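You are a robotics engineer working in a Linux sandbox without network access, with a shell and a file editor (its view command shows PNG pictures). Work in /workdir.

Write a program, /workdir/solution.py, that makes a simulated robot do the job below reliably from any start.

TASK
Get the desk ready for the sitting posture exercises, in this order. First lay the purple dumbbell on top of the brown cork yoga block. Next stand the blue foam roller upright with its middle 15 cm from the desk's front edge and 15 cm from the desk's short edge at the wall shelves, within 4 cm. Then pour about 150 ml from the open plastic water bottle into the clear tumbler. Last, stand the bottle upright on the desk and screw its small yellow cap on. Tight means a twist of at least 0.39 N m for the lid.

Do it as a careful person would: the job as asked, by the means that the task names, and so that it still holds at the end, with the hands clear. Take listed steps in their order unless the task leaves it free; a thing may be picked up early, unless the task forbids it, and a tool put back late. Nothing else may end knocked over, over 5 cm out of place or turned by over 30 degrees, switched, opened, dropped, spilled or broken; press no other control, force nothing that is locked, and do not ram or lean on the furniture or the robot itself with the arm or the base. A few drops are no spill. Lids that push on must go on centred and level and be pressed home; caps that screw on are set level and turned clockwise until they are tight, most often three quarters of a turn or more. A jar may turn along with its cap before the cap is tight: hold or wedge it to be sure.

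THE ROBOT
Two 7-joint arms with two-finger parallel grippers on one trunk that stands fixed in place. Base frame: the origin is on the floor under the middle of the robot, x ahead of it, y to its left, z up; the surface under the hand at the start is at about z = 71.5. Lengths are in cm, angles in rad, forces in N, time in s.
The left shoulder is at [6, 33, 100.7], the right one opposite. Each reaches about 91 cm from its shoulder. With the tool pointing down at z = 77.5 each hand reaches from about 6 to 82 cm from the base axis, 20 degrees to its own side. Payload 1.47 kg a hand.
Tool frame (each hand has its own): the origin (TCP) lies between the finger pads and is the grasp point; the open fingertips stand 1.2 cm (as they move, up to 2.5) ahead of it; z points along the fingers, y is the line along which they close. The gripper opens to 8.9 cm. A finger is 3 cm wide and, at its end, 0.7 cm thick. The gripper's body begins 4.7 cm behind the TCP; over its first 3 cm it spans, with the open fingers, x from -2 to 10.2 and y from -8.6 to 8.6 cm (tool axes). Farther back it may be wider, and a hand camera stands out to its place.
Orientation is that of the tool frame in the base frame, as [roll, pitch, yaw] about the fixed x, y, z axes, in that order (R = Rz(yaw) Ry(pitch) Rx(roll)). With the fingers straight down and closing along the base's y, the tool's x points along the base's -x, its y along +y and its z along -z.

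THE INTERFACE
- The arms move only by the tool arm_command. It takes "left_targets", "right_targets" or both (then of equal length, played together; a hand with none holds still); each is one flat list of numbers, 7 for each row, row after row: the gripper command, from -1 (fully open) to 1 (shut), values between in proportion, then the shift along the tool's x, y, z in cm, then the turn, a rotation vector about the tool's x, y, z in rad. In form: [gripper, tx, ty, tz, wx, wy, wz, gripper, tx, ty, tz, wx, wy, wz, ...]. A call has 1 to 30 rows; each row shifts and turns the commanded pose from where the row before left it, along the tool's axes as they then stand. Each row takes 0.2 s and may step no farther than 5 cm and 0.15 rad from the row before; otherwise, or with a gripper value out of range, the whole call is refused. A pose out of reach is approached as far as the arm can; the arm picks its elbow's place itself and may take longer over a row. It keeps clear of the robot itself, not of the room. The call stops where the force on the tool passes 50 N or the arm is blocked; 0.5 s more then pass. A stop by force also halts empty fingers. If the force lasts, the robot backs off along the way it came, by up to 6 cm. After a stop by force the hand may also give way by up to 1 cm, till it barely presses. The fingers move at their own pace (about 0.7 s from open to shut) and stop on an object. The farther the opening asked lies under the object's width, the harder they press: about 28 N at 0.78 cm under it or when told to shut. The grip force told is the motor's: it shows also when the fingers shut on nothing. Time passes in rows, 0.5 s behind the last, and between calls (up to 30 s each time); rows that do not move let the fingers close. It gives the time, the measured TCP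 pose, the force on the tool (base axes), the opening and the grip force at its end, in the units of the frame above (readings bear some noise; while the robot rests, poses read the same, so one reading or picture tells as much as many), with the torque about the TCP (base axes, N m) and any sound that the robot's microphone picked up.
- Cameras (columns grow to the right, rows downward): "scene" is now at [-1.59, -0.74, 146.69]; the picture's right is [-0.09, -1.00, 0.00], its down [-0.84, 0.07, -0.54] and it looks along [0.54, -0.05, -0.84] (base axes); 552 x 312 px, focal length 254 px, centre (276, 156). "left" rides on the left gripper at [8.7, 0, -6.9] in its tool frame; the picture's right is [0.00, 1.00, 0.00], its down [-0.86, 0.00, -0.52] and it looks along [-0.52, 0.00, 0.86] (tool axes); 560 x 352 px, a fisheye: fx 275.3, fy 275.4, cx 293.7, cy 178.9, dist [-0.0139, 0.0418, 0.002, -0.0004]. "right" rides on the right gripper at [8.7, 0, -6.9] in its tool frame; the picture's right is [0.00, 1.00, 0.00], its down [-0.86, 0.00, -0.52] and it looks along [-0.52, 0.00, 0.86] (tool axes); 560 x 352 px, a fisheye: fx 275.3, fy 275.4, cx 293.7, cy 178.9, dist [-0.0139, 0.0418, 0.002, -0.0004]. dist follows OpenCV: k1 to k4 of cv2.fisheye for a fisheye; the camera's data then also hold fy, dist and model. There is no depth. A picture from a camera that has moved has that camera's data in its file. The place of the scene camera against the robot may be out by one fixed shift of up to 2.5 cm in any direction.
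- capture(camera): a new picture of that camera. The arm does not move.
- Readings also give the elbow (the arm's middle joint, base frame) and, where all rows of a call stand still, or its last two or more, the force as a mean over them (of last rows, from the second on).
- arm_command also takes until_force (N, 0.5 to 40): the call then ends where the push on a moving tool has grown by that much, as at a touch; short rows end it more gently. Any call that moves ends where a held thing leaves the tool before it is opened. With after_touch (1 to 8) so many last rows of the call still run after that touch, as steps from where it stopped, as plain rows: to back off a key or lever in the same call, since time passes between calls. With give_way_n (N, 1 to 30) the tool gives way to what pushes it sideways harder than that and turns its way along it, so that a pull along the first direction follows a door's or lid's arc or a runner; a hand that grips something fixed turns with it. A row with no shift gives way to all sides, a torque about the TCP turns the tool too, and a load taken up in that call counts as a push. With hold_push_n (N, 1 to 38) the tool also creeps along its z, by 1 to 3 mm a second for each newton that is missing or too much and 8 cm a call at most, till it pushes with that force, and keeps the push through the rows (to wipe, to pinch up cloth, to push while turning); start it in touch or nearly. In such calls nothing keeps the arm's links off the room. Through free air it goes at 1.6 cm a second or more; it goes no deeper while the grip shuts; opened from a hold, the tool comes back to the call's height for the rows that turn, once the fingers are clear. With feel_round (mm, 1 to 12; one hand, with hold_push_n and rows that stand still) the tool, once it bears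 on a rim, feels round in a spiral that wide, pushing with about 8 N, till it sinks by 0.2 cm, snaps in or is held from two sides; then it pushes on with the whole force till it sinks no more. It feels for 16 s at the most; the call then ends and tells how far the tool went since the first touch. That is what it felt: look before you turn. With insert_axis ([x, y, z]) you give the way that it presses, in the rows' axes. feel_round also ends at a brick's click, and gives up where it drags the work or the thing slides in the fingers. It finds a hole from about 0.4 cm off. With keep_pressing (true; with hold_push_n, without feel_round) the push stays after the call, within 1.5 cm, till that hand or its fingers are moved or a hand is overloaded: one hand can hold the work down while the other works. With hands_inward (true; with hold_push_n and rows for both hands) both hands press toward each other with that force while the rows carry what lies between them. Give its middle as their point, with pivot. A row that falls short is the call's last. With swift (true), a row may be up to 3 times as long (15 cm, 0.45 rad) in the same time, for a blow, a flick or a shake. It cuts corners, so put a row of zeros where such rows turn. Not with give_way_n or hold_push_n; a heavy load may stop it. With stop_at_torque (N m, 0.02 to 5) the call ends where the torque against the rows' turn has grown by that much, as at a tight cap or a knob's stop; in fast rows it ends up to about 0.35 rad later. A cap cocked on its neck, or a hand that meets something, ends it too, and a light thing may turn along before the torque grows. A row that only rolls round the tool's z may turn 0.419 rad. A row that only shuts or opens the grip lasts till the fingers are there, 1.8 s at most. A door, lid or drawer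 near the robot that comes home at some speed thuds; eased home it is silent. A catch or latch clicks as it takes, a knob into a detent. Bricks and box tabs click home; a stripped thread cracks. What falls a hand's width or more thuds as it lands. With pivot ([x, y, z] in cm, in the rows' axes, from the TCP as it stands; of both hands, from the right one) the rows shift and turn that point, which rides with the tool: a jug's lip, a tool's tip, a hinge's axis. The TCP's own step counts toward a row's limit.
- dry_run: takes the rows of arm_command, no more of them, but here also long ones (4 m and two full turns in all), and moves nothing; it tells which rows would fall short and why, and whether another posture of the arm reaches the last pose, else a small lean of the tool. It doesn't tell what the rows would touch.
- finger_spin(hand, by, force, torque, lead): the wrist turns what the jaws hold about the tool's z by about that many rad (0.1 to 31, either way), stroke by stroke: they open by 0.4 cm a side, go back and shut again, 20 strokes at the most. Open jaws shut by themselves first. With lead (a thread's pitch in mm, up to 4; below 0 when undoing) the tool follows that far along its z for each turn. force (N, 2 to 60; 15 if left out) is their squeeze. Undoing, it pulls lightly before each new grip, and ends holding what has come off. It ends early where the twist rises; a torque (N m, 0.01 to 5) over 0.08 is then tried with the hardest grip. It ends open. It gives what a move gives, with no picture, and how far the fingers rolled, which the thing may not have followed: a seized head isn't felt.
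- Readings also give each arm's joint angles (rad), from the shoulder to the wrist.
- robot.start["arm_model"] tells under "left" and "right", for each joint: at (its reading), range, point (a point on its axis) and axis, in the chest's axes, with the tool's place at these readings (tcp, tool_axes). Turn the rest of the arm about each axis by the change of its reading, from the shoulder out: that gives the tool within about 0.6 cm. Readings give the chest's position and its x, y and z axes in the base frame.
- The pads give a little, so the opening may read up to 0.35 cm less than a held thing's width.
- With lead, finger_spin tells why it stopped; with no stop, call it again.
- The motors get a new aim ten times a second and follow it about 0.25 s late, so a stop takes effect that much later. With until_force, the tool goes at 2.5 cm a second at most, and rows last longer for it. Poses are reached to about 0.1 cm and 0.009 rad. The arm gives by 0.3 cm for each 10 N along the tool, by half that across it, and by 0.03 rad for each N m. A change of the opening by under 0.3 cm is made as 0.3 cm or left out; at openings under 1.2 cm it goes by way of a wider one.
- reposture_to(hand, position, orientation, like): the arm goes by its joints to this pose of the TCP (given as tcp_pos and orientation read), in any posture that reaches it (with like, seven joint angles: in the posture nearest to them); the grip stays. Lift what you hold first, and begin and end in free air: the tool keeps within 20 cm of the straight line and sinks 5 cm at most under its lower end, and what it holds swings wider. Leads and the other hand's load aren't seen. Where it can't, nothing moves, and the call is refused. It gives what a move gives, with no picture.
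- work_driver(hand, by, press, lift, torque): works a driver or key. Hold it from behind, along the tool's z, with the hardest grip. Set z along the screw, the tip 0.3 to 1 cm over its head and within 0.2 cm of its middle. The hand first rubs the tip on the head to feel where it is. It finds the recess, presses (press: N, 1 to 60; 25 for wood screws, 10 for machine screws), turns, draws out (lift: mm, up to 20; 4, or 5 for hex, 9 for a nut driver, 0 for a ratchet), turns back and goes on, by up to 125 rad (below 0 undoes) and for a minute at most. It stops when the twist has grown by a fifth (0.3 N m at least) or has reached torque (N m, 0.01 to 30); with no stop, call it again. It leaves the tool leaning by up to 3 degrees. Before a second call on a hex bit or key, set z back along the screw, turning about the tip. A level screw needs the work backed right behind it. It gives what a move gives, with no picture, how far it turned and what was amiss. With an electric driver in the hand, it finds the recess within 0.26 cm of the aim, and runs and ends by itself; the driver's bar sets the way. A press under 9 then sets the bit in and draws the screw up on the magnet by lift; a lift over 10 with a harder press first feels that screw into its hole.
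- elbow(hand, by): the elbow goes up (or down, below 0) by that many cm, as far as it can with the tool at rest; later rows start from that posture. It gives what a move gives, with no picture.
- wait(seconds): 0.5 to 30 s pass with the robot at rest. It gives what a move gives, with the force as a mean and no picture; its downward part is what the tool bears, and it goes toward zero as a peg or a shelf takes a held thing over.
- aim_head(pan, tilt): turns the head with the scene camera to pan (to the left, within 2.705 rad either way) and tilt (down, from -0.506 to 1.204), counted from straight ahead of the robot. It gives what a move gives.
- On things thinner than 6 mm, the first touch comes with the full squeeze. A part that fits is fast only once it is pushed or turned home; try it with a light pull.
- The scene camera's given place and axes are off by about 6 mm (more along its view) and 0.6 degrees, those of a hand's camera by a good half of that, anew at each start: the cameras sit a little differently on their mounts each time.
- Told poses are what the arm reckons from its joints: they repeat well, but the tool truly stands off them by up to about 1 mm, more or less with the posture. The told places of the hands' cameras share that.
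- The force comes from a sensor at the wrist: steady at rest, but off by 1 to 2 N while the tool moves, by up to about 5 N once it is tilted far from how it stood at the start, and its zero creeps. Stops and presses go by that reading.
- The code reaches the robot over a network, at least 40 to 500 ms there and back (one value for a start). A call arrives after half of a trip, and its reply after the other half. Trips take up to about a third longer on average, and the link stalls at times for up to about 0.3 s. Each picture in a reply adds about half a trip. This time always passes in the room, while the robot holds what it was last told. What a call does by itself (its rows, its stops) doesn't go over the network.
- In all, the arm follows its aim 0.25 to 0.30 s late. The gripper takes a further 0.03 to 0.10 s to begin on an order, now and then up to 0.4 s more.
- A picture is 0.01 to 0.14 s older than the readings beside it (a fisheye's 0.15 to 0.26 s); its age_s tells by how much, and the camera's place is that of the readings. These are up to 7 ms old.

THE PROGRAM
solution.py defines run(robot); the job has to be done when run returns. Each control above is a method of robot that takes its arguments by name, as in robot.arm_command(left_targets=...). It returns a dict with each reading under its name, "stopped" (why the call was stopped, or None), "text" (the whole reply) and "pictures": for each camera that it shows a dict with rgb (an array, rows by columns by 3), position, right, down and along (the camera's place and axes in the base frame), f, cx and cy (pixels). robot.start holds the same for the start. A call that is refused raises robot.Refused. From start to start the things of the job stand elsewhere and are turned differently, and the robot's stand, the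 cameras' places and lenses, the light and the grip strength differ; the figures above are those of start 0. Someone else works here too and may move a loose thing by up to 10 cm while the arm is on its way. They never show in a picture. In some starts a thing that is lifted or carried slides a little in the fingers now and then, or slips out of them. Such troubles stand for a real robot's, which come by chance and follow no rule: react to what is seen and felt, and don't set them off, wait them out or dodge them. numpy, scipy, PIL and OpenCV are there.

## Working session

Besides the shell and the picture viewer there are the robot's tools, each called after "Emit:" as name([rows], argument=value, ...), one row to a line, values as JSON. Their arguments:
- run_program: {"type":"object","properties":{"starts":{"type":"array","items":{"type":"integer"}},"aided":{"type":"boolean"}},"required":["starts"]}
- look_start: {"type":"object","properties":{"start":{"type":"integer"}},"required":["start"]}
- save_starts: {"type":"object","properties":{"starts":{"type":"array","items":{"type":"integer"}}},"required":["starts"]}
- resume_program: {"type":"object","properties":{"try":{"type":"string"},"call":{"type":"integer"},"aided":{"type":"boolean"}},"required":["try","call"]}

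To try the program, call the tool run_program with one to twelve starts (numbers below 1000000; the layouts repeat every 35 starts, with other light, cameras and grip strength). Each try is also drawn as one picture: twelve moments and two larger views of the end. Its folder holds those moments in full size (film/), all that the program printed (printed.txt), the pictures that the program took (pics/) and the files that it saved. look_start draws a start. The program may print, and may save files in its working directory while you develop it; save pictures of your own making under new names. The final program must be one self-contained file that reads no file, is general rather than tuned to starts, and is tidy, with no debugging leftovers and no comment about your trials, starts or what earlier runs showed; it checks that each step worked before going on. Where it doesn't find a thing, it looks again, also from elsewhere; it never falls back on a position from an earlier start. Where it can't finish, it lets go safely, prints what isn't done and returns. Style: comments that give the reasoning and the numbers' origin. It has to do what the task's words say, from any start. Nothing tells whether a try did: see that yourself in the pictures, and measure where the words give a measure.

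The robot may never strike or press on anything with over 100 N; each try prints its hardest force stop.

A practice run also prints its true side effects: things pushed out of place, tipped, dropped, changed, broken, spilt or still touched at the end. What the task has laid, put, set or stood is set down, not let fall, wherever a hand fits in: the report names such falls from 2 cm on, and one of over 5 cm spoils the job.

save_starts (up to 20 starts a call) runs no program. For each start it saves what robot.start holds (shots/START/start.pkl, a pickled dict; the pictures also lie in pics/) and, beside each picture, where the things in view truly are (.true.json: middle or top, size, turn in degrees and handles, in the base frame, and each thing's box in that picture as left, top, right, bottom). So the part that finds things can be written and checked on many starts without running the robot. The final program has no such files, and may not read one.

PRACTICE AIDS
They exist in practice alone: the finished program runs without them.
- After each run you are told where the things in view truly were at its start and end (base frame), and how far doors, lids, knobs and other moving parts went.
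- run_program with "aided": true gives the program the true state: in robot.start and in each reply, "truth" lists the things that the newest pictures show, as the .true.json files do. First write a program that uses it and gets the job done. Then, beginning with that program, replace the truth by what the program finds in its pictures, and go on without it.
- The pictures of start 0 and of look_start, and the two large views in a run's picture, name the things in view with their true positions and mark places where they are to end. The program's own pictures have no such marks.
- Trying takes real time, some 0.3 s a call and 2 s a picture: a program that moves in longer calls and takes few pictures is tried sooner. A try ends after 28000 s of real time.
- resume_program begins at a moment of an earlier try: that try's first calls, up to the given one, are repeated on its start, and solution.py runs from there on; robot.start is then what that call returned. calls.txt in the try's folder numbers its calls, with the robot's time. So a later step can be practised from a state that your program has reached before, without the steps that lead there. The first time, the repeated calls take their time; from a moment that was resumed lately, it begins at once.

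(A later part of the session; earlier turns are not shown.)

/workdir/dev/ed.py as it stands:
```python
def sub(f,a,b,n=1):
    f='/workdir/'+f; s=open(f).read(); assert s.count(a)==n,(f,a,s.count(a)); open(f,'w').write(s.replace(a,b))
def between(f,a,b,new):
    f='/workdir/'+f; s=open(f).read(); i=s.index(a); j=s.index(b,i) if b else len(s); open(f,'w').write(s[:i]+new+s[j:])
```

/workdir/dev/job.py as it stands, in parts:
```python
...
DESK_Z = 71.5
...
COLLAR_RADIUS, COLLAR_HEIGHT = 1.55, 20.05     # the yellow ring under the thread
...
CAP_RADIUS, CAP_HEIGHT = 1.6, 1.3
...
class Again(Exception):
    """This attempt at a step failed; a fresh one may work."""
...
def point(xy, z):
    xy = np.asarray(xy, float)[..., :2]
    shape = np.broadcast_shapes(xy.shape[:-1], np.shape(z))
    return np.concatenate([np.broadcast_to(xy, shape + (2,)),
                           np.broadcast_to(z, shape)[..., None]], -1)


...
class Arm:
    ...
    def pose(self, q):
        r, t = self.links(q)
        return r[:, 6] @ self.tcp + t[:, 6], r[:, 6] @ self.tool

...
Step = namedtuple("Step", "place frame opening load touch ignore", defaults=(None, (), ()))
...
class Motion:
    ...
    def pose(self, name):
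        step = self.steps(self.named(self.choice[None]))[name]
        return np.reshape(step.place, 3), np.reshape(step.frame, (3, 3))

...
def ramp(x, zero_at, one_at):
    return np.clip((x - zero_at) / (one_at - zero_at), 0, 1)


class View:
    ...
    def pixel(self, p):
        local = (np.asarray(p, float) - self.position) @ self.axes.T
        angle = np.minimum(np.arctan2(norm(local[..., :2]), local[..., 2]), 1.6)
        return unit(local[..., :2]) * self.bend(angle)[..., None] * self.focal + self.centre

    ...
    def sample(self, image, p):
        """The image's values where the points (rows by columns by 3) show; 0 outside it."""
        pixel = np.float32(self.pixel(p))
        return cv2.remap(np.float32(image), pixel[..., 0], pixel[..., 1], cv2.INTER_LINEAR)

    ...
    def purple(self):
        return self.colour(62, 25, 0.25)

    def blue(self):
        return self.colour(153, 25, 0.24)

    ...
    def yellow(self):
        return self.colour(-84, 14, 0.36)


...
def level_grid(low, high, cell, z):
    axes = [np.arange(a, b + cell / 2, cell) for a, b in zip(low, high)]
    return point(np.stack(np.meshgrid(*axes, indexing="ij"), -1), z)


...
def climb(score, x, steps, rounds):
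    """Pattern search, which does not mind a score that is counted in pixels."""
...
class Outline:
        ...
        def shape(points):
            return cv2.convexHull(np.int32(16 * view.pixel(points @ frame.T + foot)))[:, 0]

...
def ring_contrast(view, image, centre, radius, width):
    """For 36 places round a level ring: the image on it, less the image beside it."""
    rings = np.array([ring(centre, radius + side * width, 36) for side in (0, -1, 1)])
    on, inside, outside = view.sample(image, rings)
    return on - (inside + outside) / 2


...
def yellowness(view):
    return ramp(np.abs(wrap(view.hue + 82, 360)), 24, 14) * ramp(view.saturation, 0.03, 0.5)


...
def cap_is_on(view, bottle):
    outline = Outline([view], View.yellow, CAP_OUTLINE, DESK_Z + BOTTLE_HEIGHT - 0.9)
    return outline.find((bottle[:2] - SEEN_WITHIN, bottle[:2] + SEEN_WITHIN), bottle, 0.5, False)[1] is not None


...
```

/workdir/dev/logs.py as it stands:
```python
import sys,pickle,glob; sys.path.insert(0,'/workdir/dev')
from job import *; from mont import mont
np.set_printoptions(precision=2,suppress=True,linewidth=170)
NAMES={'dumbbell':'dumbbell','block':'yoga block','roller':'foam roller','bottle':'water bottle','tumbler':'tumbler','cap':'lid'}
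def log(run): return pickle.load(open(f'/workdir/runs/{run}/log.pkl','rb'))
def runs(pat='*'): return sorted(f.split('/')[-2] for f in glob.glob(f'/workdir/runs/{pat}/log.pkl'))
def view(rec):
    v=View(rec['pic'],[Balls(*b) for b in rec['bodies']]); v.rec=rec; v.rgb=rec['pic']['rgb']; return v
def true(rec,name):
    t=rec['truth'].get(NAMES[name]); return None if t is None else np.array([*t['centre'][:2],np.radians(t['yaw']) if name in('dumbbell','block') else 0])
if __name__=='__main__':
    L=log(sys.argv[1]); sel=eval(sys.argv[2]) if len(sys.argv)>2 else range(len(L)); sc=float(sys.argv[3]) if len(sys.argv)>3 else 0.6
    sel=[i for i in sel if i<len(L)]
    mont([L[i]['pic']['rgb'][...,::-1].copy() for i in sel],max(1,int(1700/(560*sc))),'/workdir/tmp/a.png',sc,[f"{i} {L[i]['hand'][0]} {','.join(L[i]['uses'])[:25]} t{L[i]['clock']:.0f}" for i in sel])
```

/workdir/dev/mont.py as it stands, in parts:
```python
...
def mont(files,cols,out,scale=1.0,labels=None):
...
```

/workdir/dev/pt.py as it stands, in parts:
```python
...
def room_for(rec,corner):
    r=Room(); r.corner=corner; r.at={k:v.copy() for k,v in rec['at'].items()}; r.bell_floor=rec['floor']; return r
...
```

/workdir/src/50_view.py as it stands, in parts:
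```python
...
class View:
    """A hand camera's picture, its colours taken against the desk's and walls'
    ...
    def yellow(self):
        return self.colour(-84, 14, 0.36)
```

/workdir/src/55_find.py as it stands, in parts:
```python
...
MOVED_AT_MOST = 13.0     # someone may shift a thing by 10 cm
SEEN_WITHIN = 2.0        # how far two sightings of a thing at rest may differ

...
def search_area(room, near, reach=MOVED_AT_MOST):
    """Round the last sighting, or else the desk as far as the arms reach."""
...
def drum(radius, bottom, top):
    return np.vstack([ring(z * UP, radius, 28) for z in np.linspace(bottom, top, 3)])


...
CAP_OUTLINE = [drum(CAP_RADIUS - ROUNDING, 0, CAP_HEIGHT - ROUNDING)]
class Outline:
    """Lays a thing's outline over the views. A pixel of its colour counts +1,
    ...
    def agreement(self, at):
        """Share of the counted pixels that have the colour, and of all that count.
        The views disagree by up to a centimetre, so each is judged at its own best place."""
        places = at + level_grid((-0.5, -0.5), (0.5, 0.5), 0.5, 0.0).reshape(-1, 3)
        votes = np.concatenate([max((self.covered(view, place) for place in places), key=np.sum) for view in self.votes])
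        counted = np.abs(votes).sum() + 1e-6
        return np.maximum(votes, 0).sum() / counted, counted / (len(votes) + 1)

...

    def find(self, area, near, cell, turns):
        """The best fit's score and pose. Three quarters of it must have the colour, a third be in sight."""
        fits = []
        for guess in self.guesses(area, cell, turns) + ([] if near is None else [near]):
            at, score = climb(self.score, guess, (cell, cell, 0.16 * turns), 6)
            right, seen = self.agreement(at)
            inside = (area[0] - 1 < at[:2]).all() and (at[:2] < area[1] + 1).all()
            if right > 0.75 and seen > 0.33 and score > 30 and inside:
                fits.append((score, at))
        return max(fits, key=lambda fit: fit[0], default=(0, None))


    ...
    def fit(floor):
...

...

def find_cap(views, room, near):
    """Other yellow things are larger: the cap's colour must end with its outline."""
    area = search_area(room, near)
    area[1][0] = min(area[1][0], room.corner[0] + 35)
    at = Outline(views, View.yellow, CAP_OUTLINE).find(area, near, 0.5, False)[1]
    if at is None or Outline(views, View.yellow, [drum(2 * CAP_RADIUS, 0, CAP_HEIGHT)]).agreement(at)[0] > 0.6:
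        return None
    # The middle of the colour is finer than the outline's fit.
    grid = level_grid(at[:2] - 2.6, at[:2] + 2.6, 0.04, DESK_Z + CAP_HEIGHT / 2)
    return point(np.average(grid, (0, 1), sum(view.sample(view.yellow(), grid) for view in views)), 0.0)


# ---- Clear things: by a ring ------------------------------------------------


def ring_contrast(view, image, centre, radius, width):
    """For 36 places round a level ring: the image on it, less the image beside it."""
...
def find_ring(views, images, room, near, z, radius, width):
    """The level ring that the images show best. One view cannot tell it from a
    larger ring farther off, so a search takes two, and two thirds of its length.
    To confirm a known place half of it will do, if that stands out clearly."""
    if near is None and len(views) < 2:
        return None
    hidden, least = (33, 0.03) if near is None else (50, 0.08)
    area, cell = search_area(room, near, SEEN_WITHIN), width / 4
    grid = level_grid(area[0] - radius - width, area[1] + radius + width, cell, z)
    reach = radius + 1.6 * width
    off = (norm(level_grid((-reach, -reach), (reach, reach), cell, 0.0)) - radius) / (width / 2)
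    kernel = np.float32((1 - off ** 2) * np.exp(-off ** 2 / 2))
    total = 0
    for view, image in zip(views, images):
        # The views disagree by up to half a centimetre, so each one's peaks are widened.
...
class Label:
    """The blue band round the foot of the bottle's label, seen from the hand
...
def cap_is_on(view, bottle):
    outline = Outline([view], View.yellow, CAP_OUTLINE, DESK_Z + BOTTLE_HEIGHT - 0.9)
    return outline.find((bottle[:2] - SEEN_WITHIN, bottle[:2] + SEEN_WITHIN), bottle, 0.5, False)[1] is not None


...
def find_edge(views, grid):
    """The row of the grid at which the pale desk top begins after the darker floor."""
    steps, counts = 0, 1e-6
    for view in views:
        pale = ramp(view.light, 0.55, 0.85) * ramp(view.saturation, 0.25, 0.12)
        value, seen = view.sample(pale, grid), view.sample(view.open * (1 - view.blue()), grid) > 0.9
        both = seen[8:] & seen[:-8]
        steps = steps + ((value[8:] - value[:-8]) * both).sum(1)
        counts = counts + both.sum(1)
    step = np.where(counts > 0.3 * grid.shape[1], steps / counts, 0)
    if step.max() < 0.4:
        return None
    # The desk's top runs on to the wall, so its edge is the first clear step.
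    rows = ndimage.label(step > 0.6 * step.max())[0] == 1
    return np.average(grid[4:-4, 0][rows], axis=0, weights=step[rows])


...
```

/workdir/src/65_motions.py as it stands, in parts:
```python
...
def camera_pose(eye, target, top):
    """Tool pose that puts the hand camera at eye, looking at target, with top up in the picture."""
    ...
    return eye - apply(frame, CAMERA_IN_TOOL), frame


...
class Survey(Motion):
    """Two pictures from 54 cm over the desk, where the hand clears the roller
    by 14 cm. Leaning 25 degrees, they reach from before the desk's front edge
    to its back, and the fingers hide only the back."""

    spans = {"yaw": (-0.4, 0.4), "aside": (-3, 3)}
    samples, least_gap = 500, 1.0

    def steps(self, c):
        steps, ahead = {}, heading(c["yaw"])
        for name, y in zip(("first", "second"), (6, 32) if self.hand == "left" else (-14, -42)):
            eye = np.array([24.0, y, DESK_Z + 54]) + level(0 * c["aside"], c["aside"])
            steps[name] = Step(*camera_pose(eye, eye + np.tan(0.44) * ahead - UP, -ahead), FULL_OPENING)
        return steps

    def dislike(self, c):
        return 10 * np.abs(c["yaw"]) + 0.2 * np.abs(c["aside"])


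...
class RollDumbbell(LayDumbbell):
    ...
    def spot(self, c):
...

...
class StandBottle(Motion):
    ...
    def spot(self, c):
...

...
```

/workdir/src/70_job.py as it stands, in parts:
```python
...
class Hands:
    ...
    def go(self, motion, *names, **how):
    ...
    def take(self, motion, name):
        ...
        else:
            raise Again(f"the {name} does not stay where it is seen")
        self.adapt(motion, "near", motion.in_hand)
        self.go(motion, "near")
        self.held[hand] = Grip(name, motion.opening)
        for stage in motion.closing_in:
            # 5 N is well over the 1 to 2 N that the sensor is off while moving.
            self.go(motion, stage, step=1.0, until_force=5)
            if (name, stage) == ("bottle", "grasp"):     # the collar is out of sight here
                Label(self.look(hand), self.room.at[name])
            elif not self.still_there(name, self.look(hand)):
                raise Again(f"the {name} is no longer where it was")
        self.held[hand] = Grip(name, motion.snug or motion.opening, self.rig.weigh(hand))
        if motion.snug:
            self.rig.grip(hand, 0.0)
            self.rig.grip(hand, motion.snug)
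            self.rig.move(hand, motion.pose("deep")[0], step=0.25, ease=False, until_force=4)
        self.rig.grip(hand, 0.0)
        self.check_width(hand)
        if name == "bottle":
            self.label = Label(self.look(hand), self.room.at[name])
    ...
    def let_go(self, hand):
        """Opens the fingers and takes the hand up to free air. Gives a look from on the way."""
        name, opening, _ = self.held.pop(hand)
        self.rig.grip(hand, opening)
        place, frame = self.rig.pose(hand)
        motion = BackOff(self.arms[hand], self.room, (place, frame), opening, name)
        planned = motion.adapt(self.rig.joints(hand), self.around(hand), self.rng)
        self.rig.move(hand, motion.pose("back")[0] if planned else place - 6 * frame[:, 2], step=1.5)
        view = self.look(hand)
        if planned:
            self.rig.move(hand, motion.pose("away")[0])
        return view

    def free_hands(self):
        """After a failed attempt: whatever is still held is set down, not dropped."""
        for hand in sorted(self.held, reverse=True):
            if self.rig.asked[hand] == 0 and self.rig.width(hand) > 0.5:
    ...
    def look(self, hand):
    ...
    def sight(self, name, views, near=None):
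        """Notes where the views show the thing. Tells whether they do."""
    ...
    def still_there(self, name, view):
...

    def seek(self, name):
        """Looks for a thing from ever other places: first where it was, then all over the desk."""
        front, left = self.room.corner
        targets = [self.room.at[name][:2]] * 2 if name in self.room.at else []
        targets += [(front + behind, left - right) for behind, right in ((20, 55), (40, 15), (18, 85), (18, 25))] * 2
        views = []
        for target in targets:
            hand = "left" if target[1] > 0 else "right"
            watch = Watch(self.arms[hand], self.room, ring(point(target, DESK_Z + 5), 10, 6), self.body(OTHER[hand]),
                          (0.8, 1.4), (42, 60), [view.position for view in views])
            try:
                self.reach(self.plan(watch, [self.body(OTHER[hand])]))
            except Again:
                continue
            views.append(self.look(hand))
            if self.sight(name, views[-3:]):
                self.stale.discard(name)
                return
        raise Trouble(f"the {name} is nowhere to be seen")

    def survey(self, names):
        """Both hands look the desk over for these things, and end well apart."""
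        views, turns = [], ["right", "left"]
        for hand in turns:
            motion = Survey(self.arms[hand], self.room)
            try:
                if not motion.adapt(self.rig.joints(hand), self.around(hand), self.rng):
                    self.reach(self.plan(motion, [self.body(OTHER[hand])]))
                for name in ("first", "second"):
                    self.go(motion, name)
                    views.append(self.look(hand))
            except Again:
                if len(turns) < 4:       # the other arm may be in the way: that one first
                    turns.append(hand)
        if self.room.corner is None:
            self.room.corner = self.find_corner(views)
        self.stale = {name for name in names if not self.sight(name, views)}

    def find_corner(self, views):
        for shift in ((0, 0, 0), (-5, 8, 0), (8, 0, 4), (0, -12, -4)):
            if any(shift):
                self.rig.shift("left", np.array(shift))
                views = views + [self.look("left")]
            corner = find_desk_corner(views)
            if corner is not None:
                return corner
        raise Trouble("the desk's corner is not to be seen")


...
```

View /workdir/tmp/a.png

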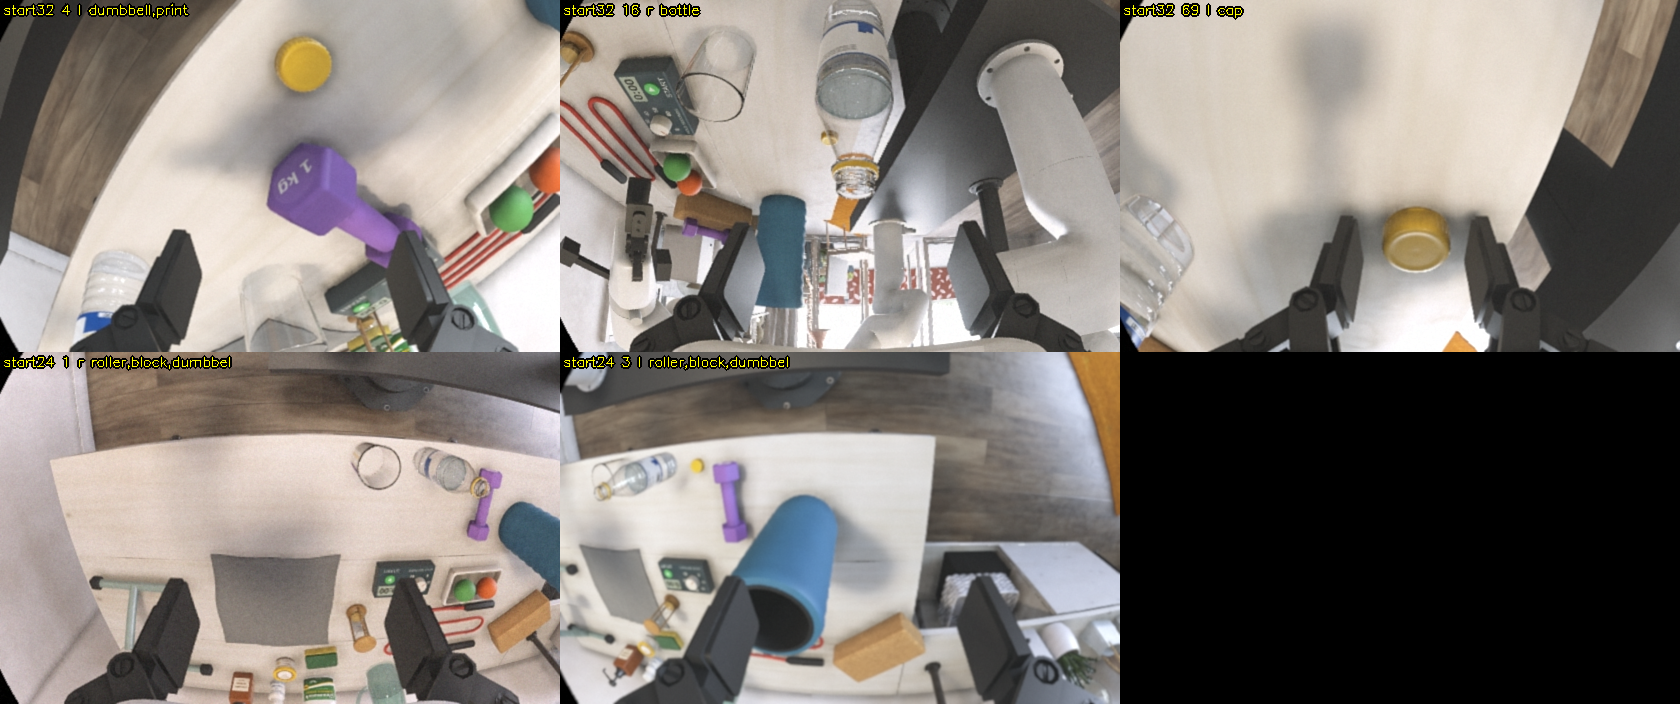

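```bash
cd /workdir/dev; cat > t18.py <<'E'
from logs import *
from pt import room_for
L=log('032_start32'); rec=L[16]; v=view(rec); room=room_for(rec,rec['corner']); at=rec['at']['bottle']; tr=true(rec,'bottle'); print(at,tr,v.position)
im=yellowness(v)
c,_=climb(lambda p: ring_contrast(v,im,p,COLLAR_RADIUS,0.8).mean(), point(tr,DESK_Z+COLLAR_HEIGHT),(0.2,0.2,0),4); print(c,ring_contrast(v,im,c,COLLAR_RADIUS,0.8))
px=v.pixel(c).astype(int); s=np.s_[px[1]-50:px[1]+50,px[0]-60:px[0]+60]
mont([v.rgb[s][...,::-1].copy(),np.dstack([np.uint8(im[s]*255)]*3)],2,'/workdir/tmp/a.png',5)
def hullc(v,at):
    grid = level_grid(at[:2] - 2.6, at[:2] + 2.6, 0.04, DESK_Z + CAP_HEIGHT / 2)
    w=v.sample(v.yellow(),grid); a=np.average(grid,(0,1),w)
    m=np.zeros(w.shape,np.uint8); pts=cv2.findNonZero(np.uint8(ndimage.binary_opening(w>0.5,iterations=2))); cv2.fillConvexPoly(m,cv2.convexHull(pts),1)
    return a,np.average(grid,(0,1),m),w.sum()/m.sum(),m.sum()*0.0016
for run in runs('03[0-2]*'):
    L=log(run)
    for rec in L[4:]:
        if rec['uses'][:1]==['cap'] and rec['tag'].startswith('screw') and 90>rec['pic']['position'][2]>84:
            v=view(rec); tr=true(rec,'cap'); a,b,fill,area=hullc(v,rec['at']['cap']); f=rec['poses'][rec['hand']][1]
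            print(run,rec['i'],'colour',((a-tr)*(1,1,0))@f[:,:2],'hull-colour',(b-a)@f[:,:2],'fill %.2f area %.1f'%(fill,area))
E
python3 t18.py
```

```text
[ 29.02 -34.39   0.  ] [ 28.9 -34.1   0. ] [ 31.71 -50.15  99.62]
[ 28.85 -34.5   91.55] [-0.   -0.    0.    0.    0.    0.    0.    0.    0.    0.    0.    0.    0.    0.    0.01  0.    0.    0.02  0.17  0.35  0.3   0.53  0.99  1.    1.    1.    1.    1.
  1.    1.    1.    1.    1.    1.    0.74  0.18]
030_start12 71 colour [0.12 0.24] hull-colour [0.02 0.  ] fill 0.97 area 8.9
030_start13 65 colour [0.07 0.47] hull-colour [0.01 0.  ] fill 0.98 area 9.7
030_start15 80 colour [0.23 0.03] hull-colour [ 0. -0.] fill 0.99 area 9.8
030_start17 66 colour [ 0.17 -0.24] hull-colour [0.01 0.  ] fill 0.98 area 8.9
030_start18 74 colour [-0.28 -0.1 ] hull-colour [0. 0.] fill 0.99 area 9.0
030_start19 74 colour [-0.37 -0.09] hull-colour [ 0.01 -0.  ] fill 0.98 area 8.7
030_start4 56 colour [ 0.18 -0.23] hull-colour [0.01 0.  ] fill 0.98 area 9.3
031_start5 109 colour [-0.23 -0.25] hull-colour [ 0.01 -0.  ] fill 0.98 area 8.8
032_start20 71 colour [ 0.28 -0.3 ] hull-colour [-0. -0.] fill 0.99 area 8.9
032_start21 70 colour [ 0.18 -0.29] hull-colour [ 0. -0.] fill 0.99 area 8.7
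032_start22 75 colour [-0.2 -0.4] hull-colour [ 0. -0.] fill 0.98 area 9.5
032_start23 69 colour [-0.17 -0.08] hull-colour [ 0.01 -0.  ] fill 0.98 area 10.1
032_start24 67 colour [-0.11 -0.1 ] hull-colour [ 0.03 -0.  ] fill 0.96 area 8.2
032_start24 81 colour [-0.01 -0.11] hull-colour [0. 0.] fill 0.98 area 8.7
032_start25 69 colour [-0.03 -0.66] hull-colour [-0.  0.] fill 0.99 area 9.3
032_start26 60 colour [ 0.36 -0.3 ] hull-colour [0. 0.] fill 0.98 area 9.3
032_start27 128 colour [-0.04  0.19] hull-colour [0. 0.] fill 0.98 area 8.8
032_start29 81 colour [ 0.11 -0.24] hull-colour [0.01 0.01] fill 0.98 area 9.0
032_start32 68 colour [-0.21 -0.06] hull-colour [0.01 0.  ] fill 0.98 area 8.6
032_start32 82 colour [-0.3  -0.07] hull-colour [ 0.01 -0.  ] fill 0.98 area 8.8
```

View /workdir/tmp/a.png

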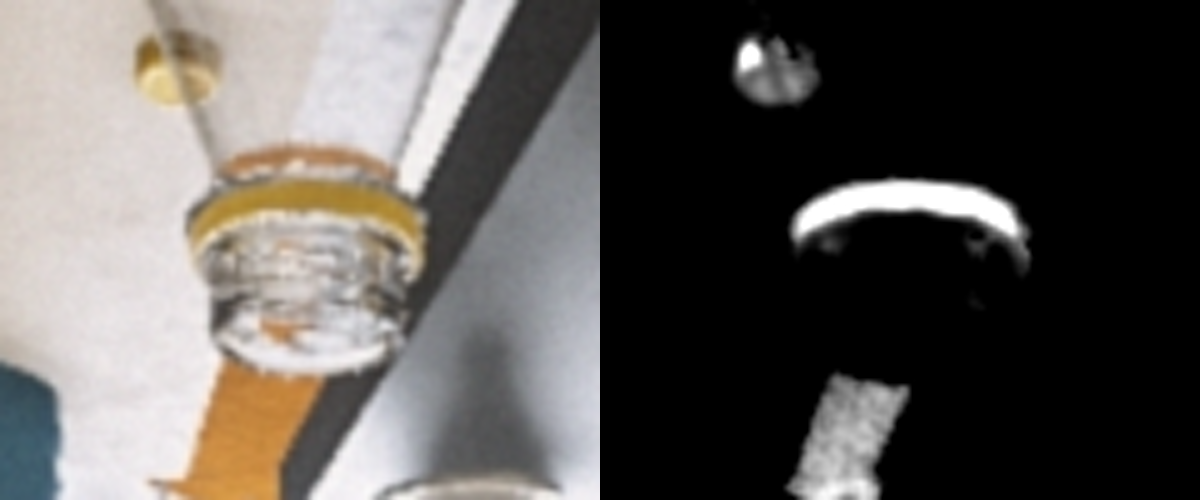

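```bash
cd /workdir/dev; cat > t19.py <<'E'
from logs import *
def prof(views,grid,new):
    steps, counts = 0, 1e-6
    for view in views:
        pale = ramp(view.light, 0.55, 0.85) * ramp(view.saturation, 0.25, 0.12)
        free=view.open * (1 - view.blue())
        if new: free=free*(1-view.purple())*(view.light>0.3)
        value, seen = view.sample(pale, grid), view.sample(free, grid) > 0.9
        both = seen[8:] & seen[:-8]
        inner=value[8:]
        if new: inner=ndimage.minimum_filter1d(np.where(seen,value,1),21,axis=0,origin=-10)[8:]**2
        steps = steps + (np.maximum(inner - value[:-8],0 if new else -9) * both).sum(1)
        counts = counts + both.sum(1)
    return np.where(counts > 0.3 * grid.shape[1], steps / counts, 0),counts
for run in runs('0[23]*'):
    L=log(run)
    if len(L)<4 or 'desk' not in L[3]['truth'] or L[0]['corner'] is not None or 'bodies' not in L[0]: continue
    top=L[3]['truth']['desk']['top']; c=np.array((top[0]-42.5,top[1]+75)); V=[view(x) for x in L[:4]]; s=f'{run} {c}'
    for new in (0,1):
      for k,grid in enumerate((level_grid((10, -20), (45, 35), 0.15, DESK_Z),level_grid((c[0] + 1, 25), (c[0] + 25, 68), 0.15, DESK_Z).swapaxes(0, 1)[::-1])):
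        p,n=prof(V,grid,new); d=(grid[4:-4,0,k]-c[k])*(1,-1)[k]
        s+='  | out %.2f edge %.2f in %.2f n %3d'%(p[d<-2].max(),p[abs(d)<2].max(),p[d>2].max(),n[np.argmin(abs(d))])
    print(s)
E
python3 t19.py
```

```text
021_start0 [24. 45.]  | out 0.23 edge 0.76 in 0.05 n 1429  | out 0.03 edge 0.54 in 0.01 n 437  | out 0.18 edge 0.74 in 0.08 n 1429  | out 0.01 edge 0.56 in 0.01 n 393
024_start0 [24. 45.]  | out 0.23 edge 0.76 in 0.05 n 1428  | out 0.03 edge 0.55 in 0.01 n 436  | out 0.18 edge 0.74 in 0.08 n 1428  | out 0.01 edge 0.58 in 0.01 n 391
024_start7 [29. 45.]  | out 0.24 edge 0.55 in 0.06 n 1442  | out 0.01 edge 0.72 in 0.00 n 483  | out 0.20 edge 0.54 in 0.07 n 1442  | out 0.01 edge 0.71 in 0.00 n 483
025_start1 [24. 45.]  | out 0.22 edge 0.78 in 0.06 n 1425  | out 0.02 edge 0.62 in 0.00 n 483  | out 0.17 edge 0.76 in 0.06 n 1425  | out 0.02 edge 0.61 in 0.00 n 483
025_start10 [24. 45.]  | out 0.21 edge 0.79 in 0.13 n 1442  | out 0.03 edge 0.58 in 0.00 n 453  | out 0.15 edge 0.72 in 0.07 n 1379  | out 0.02 edge 0.54 in 0.00 n 453
025_start11 [24. 40.]  | out 0.26 edge 0.85 in 0.03 n 844  | out 0.02 edge 0.48 in 0.01 n 340  | out 0.19 edge 0.73 in 0.12 n 844  | out 0.02 edge 0.65 in 0.01 n 216
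025_start2 [29. 50.]  | out 0.24 edge 0.60 in 0.11 n 1438  | out 0.02 edge 0.62 in 0.03 n 324  | out 0.20 edge 0.56 in 0.10 n 1438  | out 0.01 edge 0.60 in 0.01 n 320
025_start4 [24. 45.]  | out 0.24 edge 0.74 in 0.06 n 1428  | out 0.02 edge 0.50 in 0.00 n 438  | out 0.21 edge 0.72 in 0.09 n 1428  | out 0.02 edge 0.54 in 0.00 n 391
025_start5 [29. 45.]  | out 0.21 edge 0.64 in 0.08 n 1437  | out 0.02 edge 0.60 in 0.01 n 333  | out 0.14 edge 0.59 in 0.13 n 1437  | out 0.01 edge 0.71 in 0.01 n 271
025_start6 [24. 40.]  | out 0.26 edge 0.73 in 0.06 n 1438  | out 0.03 edge 0.56 in -0.00 n 418  | out 0.20 edge 0.71 in 0.07 n 1438  | out 0.01 edge 0.55 in 0.00 n 418
025_start9 [29. 45.]  | out 0.19 edge 0.59 in 0.06 n 1437  | out 0.01 edge 0.77 in -0.00 n 411  | out 0.14 edge 0.58 in 0.06 n 1437  | out 0.01 edge 0.74 in 0.00 n 411
030_start12 [19. 45.]  | out 0.21 edge 0.68 in 0.10 n 1044  | out 0.01 edge 0.88 in 0.00 n 272  | out 0.12 edge 0.70 in 0.11 n 827  | out 0.01 edge 0.83 in 0.01 n 242
030_start13 [24. 45.]  | out 0.24 edge 0.76 in 0.06 n 1438  | out 0.10 edge 0.63 in -0.00 n 469  | out 0.23 edge 0.74 in 0.07 n 1438  | out 0.09 edge 0.63 in 0.00 n 469
030_start15 [19. 40.]  | out 0.25 edge 0.74 in 0.08 n 1413  | out 0.03 edge 0.57 in -0.00 n 435  | out 0.20 edge 0.68 in 0.06 n 1340  | out 0.01 edge 0.55 in 0.00 n 435
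030_start17 [24. 45.]  | out 0.20 edge 0.81 in 0.06 n 1433  | out 0.03 edge 0.56 in 0.17 n 255  | out 0.16 edge 0.77 in 0.06 n 1419  | out 0.01 edge 0.52 in 0.13 n 255
030_start18 [29. 40.]  | out 0.19 edge 0.60 in 0.06 n 1439  | out 0.01 edge 0.67 in -0.00 n 429  | out 0.15 edge 0.57 in 0.06 n 1439  | out 0.01 edge 0.63 in 0.00 n 424
030_start19 [19. 40.]  | out 0.08 edge 0.62 in 0.10 n 1431  | out 0.02 edge 0.69 in -0.00 n 448  | out 0.03 edge 0.55 in 0.05 n 1382  | out 0.01 edge 0.72 in 0.00 n 426
030_start4 [24. 45.]  | out 0.24 edge 0.75 in 0.06 n 1426  | out 0.02 edge 0.49 in 0.00 n 440  | out 0.21 edge 0.73 in 0.09 n 1426  | out 0.02 edge 0.54 in 0.00 n 392
030_start5 [29. 45.]  | out 0.22 edge 0.63 in 0.08 n 1440  | out 0.02 edge 0.59 in 0.00 n 332  | out 0.15 edge 0.58 in 0.12 n 1440  | out 0.01 edge 0.70 in 0.01 n 270
031_start5 [29. 45.]  | out 0.20 edge 0.66 in 0.08 n 1439  | out 0.02 edge 0.62 in 0.00 n 333  | out 0.14 edge 0.55 in 0.08 n 1439  | out 0.01 edge 0.72 in 0.01 n 272
032_start20 [24. 40.]  | out 0.24 edge 0.77 in 0.06 n 1439  | out 0.02 edge 0.63 in -0.00 n 405  | out 0.19 edge 0.75 in 0.07 n 1424  | out 0.03 edge 0.61 in 0.00 n 402
032_start21 [29. 45.]  | out 0.34 edge 0.65 in 0.07 n 1472  | out 0.01 edge 0.54 in 0.01 n 352  | out 0.25 edge 0.61 in 0.10 n 1472  | out 0.01 edge 0.60 in 0.01 n 304
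032_start22 [24. 45.]  | out 0.20 edge 0.80 in 0.17 n 1427  | out 0.02 edge 0.59 in 0.00 n 369  | out 0.15 edge 0.72 in 0.08 n 1420  | out 0.01 edge 0.60 in 0.01 n 349
032_start23 [19. 40.]  | out 0.23 edge 0.59 in 0.08 n 1414  | out 0.02 edge 0.65 in 0.01 n 307  | out 0.24 edge 0.46 in 0.09 n 1333  | out 0.01 edge 0.76 in 0.01 n 235
032_start24 [29. 45.]  | out 0.21 edge 0.72 in 0.05 n 1439  | out 0.00 edge 0.71 in -0.00 n 471  | out 0.16 edge 0.64 in 0.05 n 1439  | out 0.00 edge 0.67 in 0.00 n 471
032_start25 [24. 45.]  | out 0.22 edge 0.81 in 0.07 n 1427  | out 0.03 edge 0.58 in 0.00 n 356  | out 0.18 edge 0.78 in 0.11 n 1427  | out 0.01 edge 0.66 in 0.01 n 298
032_start26 [29. 45.]  | out 0.20 edge 0.69 in 0.06 n 937  | out 0.00 edge 0.56 in 0.02 n 442  | out 0.16 edge 0.59 in 0.09 n 937  | out 0.01 edge 0.73 in 0.01 n 324
032_start27 [24. 45.]  | out 0.16 edge 0.84 in 0.06 n 1437  | out 0.02 edge 0.66 in -0.00 n 425  | out 0.15 edge 0.82 in 0.07 n 1426  | out 0.01 edge 0.64 in 0.00 n 420
032_start28 [24. 50.]  | out 0.25 edge 0.77 in 0.10 n 1428  | out 0.04 edge 0.34 in 0.12 n 217  | out 0.17 edge 0.71 in 0.08 n 1417  | out 0.03 edge 0.67 in 0.11 n 105
032_start29 [29. 40.]  | out 0.22 edge 0.64 in 0.09 n 1436  | out 0.01 edge 0.55 in 0.01 n 390  | out 0.19 edge 0.54 in 0.10 n 1436  | out 0.01 edge 0.73 in 0.01 n 282
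032_start30 [24. 40.]  | out 0.23 edge 0.78 in 0.06 n 1441  | out 0.02 edge 0.75 in 0.00 n 483  | out 0.18 edge 0.74 in 0.05 n 1441  | out 0.01 edge 0.74 in 0.00 n 483
032_start32 [24. 40.]  | out 0.18 edge 0.84 in 0.07 n 1443  | out 0.03 edge 0.61 in 0.00 n 392  | out 0.14 edge 0.81 in 0.08 n 1384  | out 0.02 edge 0.70 in 0.00 n 330
```

```bash
cd /workdir; cat > tmp/e.py <<'E'
import sys; sys.path.insert(0,'/workdir/dev')
from ed import *
F='src/55_find.py'
sub(F,'''        value, seen = view.sample(pale, grid), view.sample(view.open * (1 - view.blue()), grid) > 0.9
''','''        past_roller = view.open * (1 - view.blue()) * (view.light > 0.28)       # its core is black
        value, seen = view.sample(pale, grid), view.sample(past_roller, grid) > 0.9
''')
sub(F,'''    # The desk's top runs on to the wall, so its edge is the first clear step.
    rows = ndimage.label(step > 0.6 * step.max())[0] == 1
''','''    runs = ndimage.label(step > 0.6 * step.max())[0]
    rows = runs == runs[np.argmax(step)]
''')
sub(F,'''    def find(self, area, near, cell, turns):
        """The best fit's score and pose. Three quarters of it must have the colour, a third be in sight."""''',
'''    def find(self, area, near, cell, turns, share=0.75):
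        """The best fit's score and pose. That share of it must have the colour, and a third be in sight."""''')
sub(F,'if right > 0.75 and','if right > share and')
between(F,'def find_cap(views','# ---- Clear things','''def find_cap(views, room, near):
    """Glare may bleach its top, or the bottle hide it in one view. Other
    yellow things are larger: the cap's colour must end with its outline."""
    area = search_area(room, near)
    area[1][0] = min(area[1][0], room.corner[0] + 35)
    at = Outline(views, View.yellow, CAP_OUTLINE).find(area, near, 0.5, False, 0.55)[1]
    if at is None or Outline(views, View.yellow, [drum(2 * CAP_RADIUS, 0, CAP_HEIGHT)]).agreement(at)[0] > 0.5:
        return None
    # The middle of the colour's hull is finer than the outline's fit.
    grid = level_grid(at[:2] - 2.6, at[:2] + 2.6, 0.04, DESK_Z + CAP_HEIGHT / 2)
    colour = ndimage.gaussian_filter(sum(view.sample(view.yellow(), grid) for view in views), 2)
    hull = cv2.moments(cv2.convexHull(np.float32(grid[colour > colour.max() / 2][:, :2])))
    return np.array([hull["m10"], hull["m01"], 0.0]) / hull["m00"]


''')
sub(F,'''    To confirm a known place half of it will do, if that stands out clearly."""''','''    To confirm a known place two fifths will do, if they stand out clearly."""''')
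sub(F,'(50, 0.08)','(60, 0.12)')
sub(F,'bottle, 0.5, False)[1]','bottle, 0.5, False, 0.55)[1]')
sub('src/50_view.py','self.colour(-84, 14, 0.36)','self.colour(-82, 15, 0.3)')
F='src/65_motions.py'
sub(F,'''    """Two pictures from 54 cm over the desk, where the hand clears the roller
    by 14 cm. Leaning 25 degrees, they reach from before the desk's front edge
    to its back, and the fingers hide only the back."""
''','''    """Pictures from 54 cm over the desk, where the hand clears the roller by
    14 cm. Leaning 25 degrees, they reach from before the desk's front edge to
    its back, and the fingers hide only the back. The last one is from beyond
    the desk's short edge, where the roller cannot hide that."""
''')
sub(F,'''        for name, y in zip(("first", "second"), (6, 32) if self.hand == "left" else (-14, -42)):
''','''        for y in self.stations[self.hand]:
''')
sub(F,'steps[name] = Step(*camera_pose(eye, eye + np.tan','steps[y] = Step(*camera_pose(eye, eye + np.tan')
sub(F,'''    samples, least_gap = 500, 1.0
''','''    stations = {"right": (-14, -42), "left": (6, 31, 54)}
    samples, least_gap = 500, 1.0
''')
F='src/70_job.py'
sub(F,'''                for name in ("first", "second"):
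                    self.go(motion, name)
''','''                for station in motion.stations[hand]:
                    self.go(motion, station)
''')
sub(F,'((0, 0, 0), (-5, 8, 0), (8, 0, 4), (0, -12, -4))','((0, 0, 0), (0, 8, 0), (8, 0, 4), (0, -20, 0))')
sub(F,'''            if (name, stage) == ("bottle", "grasp"):     # the collar is out of sight here
                Label(self.look(hand), self.room.at[name])
            elif not self.still_there(name, self.look(hand)):
                raise Again(f"the {name} is no longer where it was")
''','''            view = self.look(hand)
            if (name, stage) == ("bottle", "before"):
                self.confirm_bottle(view)
            elif name == "bottle":       # the collar is out of sight by now
                Label(view, self.room.at[name])
            elif not self.still_there(name, view):
                raise Again(f"the {name} is no longer where it was")
''')
sub(F,'''    def seek(self, name):''','''    def confirm_bottle(self, view):
        """The camera has seen the collar at a slant from above, and now does from
        below. Its tilt error misjudges the distance both times, in opposite senses."""
        above = self.room.at["bottle"]
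        self.spot("bottle", view)
        if abs((self.room.at["bottle"] - above) @ view.axes[0]) > 0.8:
            raise Again("the bottle is no longer where it was")
        self.room.at["bottle"] = (above + self.room.at["bottle"]) / 2

    def seek(self, name):''')
sub('src/55_find.py','SEEN_WITHIN = 2.0 ','SEEN_WITHIN = 2.5 ')
E
python3 tmp/e.py; python3 dev/build.py; cd dev; time python3 pt.py '03[02]*' corner,cap,bottle,tumbler | cut -c1-160
```

```text
('bottle', 'lay_du l') 22 none 0 med 0.19 max 0.64 yaw 0.0 q [0.18 0.22 0.26] t 0.0
('bottle', 'lay_du r') 22 none 1 med 0.30 max 1.21 yaw 0.0 q [0.13 0.2  0.26] t 0.0
       032_start29 9 None 0.12
       032_start29 10 [-0.57 -1.07  0.  ] 0.26629459857940674
('bottle', 'pour l') 56 none 3 med 0.46 max 1.20 yaw 0.0 q [0.28 0.47 0.8 ] t 0.0
       032_start21 23 [0.66 0.96 0.  ] 0.8824467658996582
       032_start30 18 [-0.43 -1.12  0.  ] 0.5146408677101135
       032_start30 42 None 0.12
       032_start30 43 None 0.12
       032_start32 20 None 0.12
('bottle', 'pour r') 25 none 2 med 0.28 max 0.65 yaw 0.0 q [0.2  0.31 0.6 ] t 0.0
       032_start30 40 None 0.12
       032_start30 41 None 0.12
('bottle', 'screw_ l') 100 none 0 med 0.56 max 1.47 yaw 0.0 q [0.2  0.26 0.57] t 0.0
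       032_start21 64 [-0.09  1.24  0.  ] 0.7368030548095703
       032_start21 65 [-0.16  1.16  0.  ] 0.7636007070541382
       032_start22 68 [ 0.22 -1.45  0.  ] 0.2454683482646942
       032_start30 88 [0.41 0.92 0.  ] 0.28097835183143616
       032_start30 89 [-0.52 -1.05  0.  ] 0.6478978991508484
       032_start30 96 [0.35 0.97 0.  ] 0.36884424090385437
       032_start30 97 [-0.48 -1.03  0.  ] 0.4436945915222168
       032_start30 105 [-0.46 -0.95  0.  ] 0.41446003317832947
       032_start30 112 [0.37 0.95 0.  ] 0.35881558060646057
       032_start30 113 [-0.53 -1.    0.  ] 0.5640347599983215
       032_start30 121 [-0.54 -1.02  0.  ] 0.5613734126091003
       032_start30 128 [0.41 1.01 0.  ] 0.26481688022613525
       032_start30 129 [-0.49 -1.02  0.  ] 0.4389866292476654
       032_start30 137 [-0.53 -1.05  0.  ] 0.5614938735961914
('bottle', 'screw_ r') 57 none 0 med 0.33 max 1.34 yaw 0.0 q [0.26 0.34 0.52] t 0.0
       032_start32 73 [-0.79 -1.09  0.  ] 0.4596019685268402
('bottle', 'stand_ l') 12 none 0 med 0.79 max 1.38 yaw 0.0 q [0.3  0.32 0.33] t 0.0
       030_start18 15 [0.1  1.37 0.  ] 0.33329808712005615
('bottle', 'stand_ r') 12 none 1 med 0.49 max 0.93 yaw 0.0 q [0.26 0.26 0.29] t 0.0
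       032_start21 15 None 0.12
('bottle', 'survey') 20 none 0 med 0.39 max 0.90 yaw 0.0 q [0.13 0.14 0.2 ] t 0.2
('cap', 'lay_du l') 25 none 2 med 0.18 max 1.58 yaw 0.0 q  t 0.1
       032_start24 5 None None
       032_start24 7 [-0.44 -1.52  0.  ] None
       032_start24 9 None None
('cap', 'lay_du r') 25 none 10 med 0.42 max 0.98 yaw 0.0 q  t 0.1
       030_start5 14 None None
       030_start5 15 None None
       030_start5 19 None None
       030_start5 20 None None
       030_start5 24 None None
       030_start5 25 None None
       030_start5 29 None None
       030_start5 30 None None
       032_start24 4 None None
       032_start24 6 None None
('cap', 'pour l') 8 none 0 med 0.22 max 0.36 yaw 0.0 q  t 0.0
('cap', 'pour r') 8 none 0 med 0.52 max 0.77 yaw 0.0 q  t 0.0
('cap', 'screw_ l') 34 none 0 med 0.32 max 1.11 yaw 0.0 q  t 0.0
       032_start22 68 [ 0.21 -1.09  0.  ] None
('cap', 'screw_ r') 72 none 0 med 0.39 max 0.88 yaw 0.0 q  t 0.0
('cap', 'stand_ l') 12 none 0 med 0.80 max 1.19 yaw 0.0 q  t 0.0
       032_start21 16 [-1.06 -0.25  0.  ] None
       032_start21 17 [-1.15 -0.3   0.  ] None
('cap', 'stand_ r') 12 none 0 med 0.70 max 0.96 yaw 0.0 q  t 0.0
('cap', 'survey') 20 none 0 med 0.37 max 0.96 yaw 0.0 q  t 0.3
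('corner', 'survey') 20 none 0 med 0.40 max 1.44 yaw 0.0 q  t 0.1
       032_start21 3 [-1.43 -0.2   0.  ] None
('tumbler', 'lay_du l') 22 none 6 med 0.19 max 2.60 yaw 0.0 q [0.25 0.34 0.54] t 0.0
       030_start5 12 None 0.12
       030_start5 17 None 0.12
       030_start5 22 None 0.12
       030_start5 27 None 0.12
       030_start5 32 None 0.12
       032_start27 21 [-0.28  2.58  0.  ] 0.2695195972919464
       032_start27 31 None 0.12
('tumbler', 'lay_du r') 22 none 0 med 0.41 max 0.87 yaw 0.0 q [0.71 0.83 0.96] t 0.0
('tumbler', 'pour l') 14 none 1 med 0.33 max 0.63 yaw 0.0 q [0.4  0.46 0.87] t 0.0
       030_start15 25 None 0.12
('tumbler', 'pour r') 24 none 0 med 0.49 max 1.05 yaw 0.0 q [0.61 0.75 0.99] t 0.0
       032_start25 14 [-0.07  1.05  0.  ] 0.9809634685516357
('tumbler', 'stand_ l') 12 none 0 med 0.96 max 1.49 yaw 0.0 q [0.51 0.56 0.83] t 0.0
       030_start12 17 [-0.31  1.07  0.  ] 0.7937726378440857
       030_start18 15 [0.34 1.45 0.  ] 0.5318652987480164
       032_start20 17 [-0.07 -1.01  0.  ] 0.7905921339988708
       032_start20 25 [-0.02 -1.06  0.  ] 0.7927666902542114
       032_start21 17 [-1.04 -0.15  0.  ] 0.5055153369903564
('tumbler', 'stand_ r') 12 none 0 med 0.56 max 1.00 yaw 0.0 q [0.84 0.93 0.98] t 0.0
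       032_start21 15 [-0.87 -0.5   0.  ] 0.9443036317825317
('tumbler', 'survey') 20 none 0 med 0.51 max 0.90 yaw 0.0 q [0.7  0.78 0.88] t 0.3
real	0m20.934s
user	0m35.214s
sys	0m1.513s
```

```bash
cd /workdir/dev; cat > t20.py <<'E'
from logs import *
from pt import room_for
fp=n=0
for run in runs('03[0-2]*'):
    L=log(run)
    if len(L)<30: continue
    done='job is done' in open(f'/workdir/runs/{run}/printed.txt').read()
    for rec in L[4:-8]:
        if 'bottle' in rec['uses'] and 'cap' not in [g.name for g in rec['held'].values()]:
            n+=1
            if cap_is_on(view(rec),rec['at']['bottle']): fp+=1; print('FP',run,rec['i'])
    if done:
        V=[view(r) for r in L[-3:]]
        print(run,[cap_is_on(v,L[-1]['at']['bottle']) for v in V],[find_cap([v],room_for(v.rec,v.rec['corner']),None) for v in V])
print(fp,n)
E
python3 t20.py
```

```text
030_start12 [True, True, True] [None, None, None]
030_start13 [False, True, True] [array([ 39.21, -21.18,   0.  ]), None, None]
030_start15 [True, True, True] [None, None, None]
030_start17 [True, True, True] [None, None, None]
030_start18 [True, True, True] [None, None, None]
030_start19 [True, True, True] [None, None, None]
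030_start4 [True, False, True] [None, None, None]
031_start5 [True, True, True] [None, None, None]
032_start20 [True, True, True] [None, None, None]
032_start21 [True, True, True] [None, None, None]
032_start22 [True, True, True] [None, None, None]
032_start23 [True, False, True] [None, None, None]
032_start24 [True, True, True] [None, None, None]
032_start25 [True, True, False] [None, None, None]
FP 032_start26 16
032_start26 [True, True, True] [None, None, None]
032_start27 [True, True, True] [None, None, None]
032_start29 [True, True, True] [None, None, None]
032_start32 [True, True, True] [None, None, None]
1 286
```

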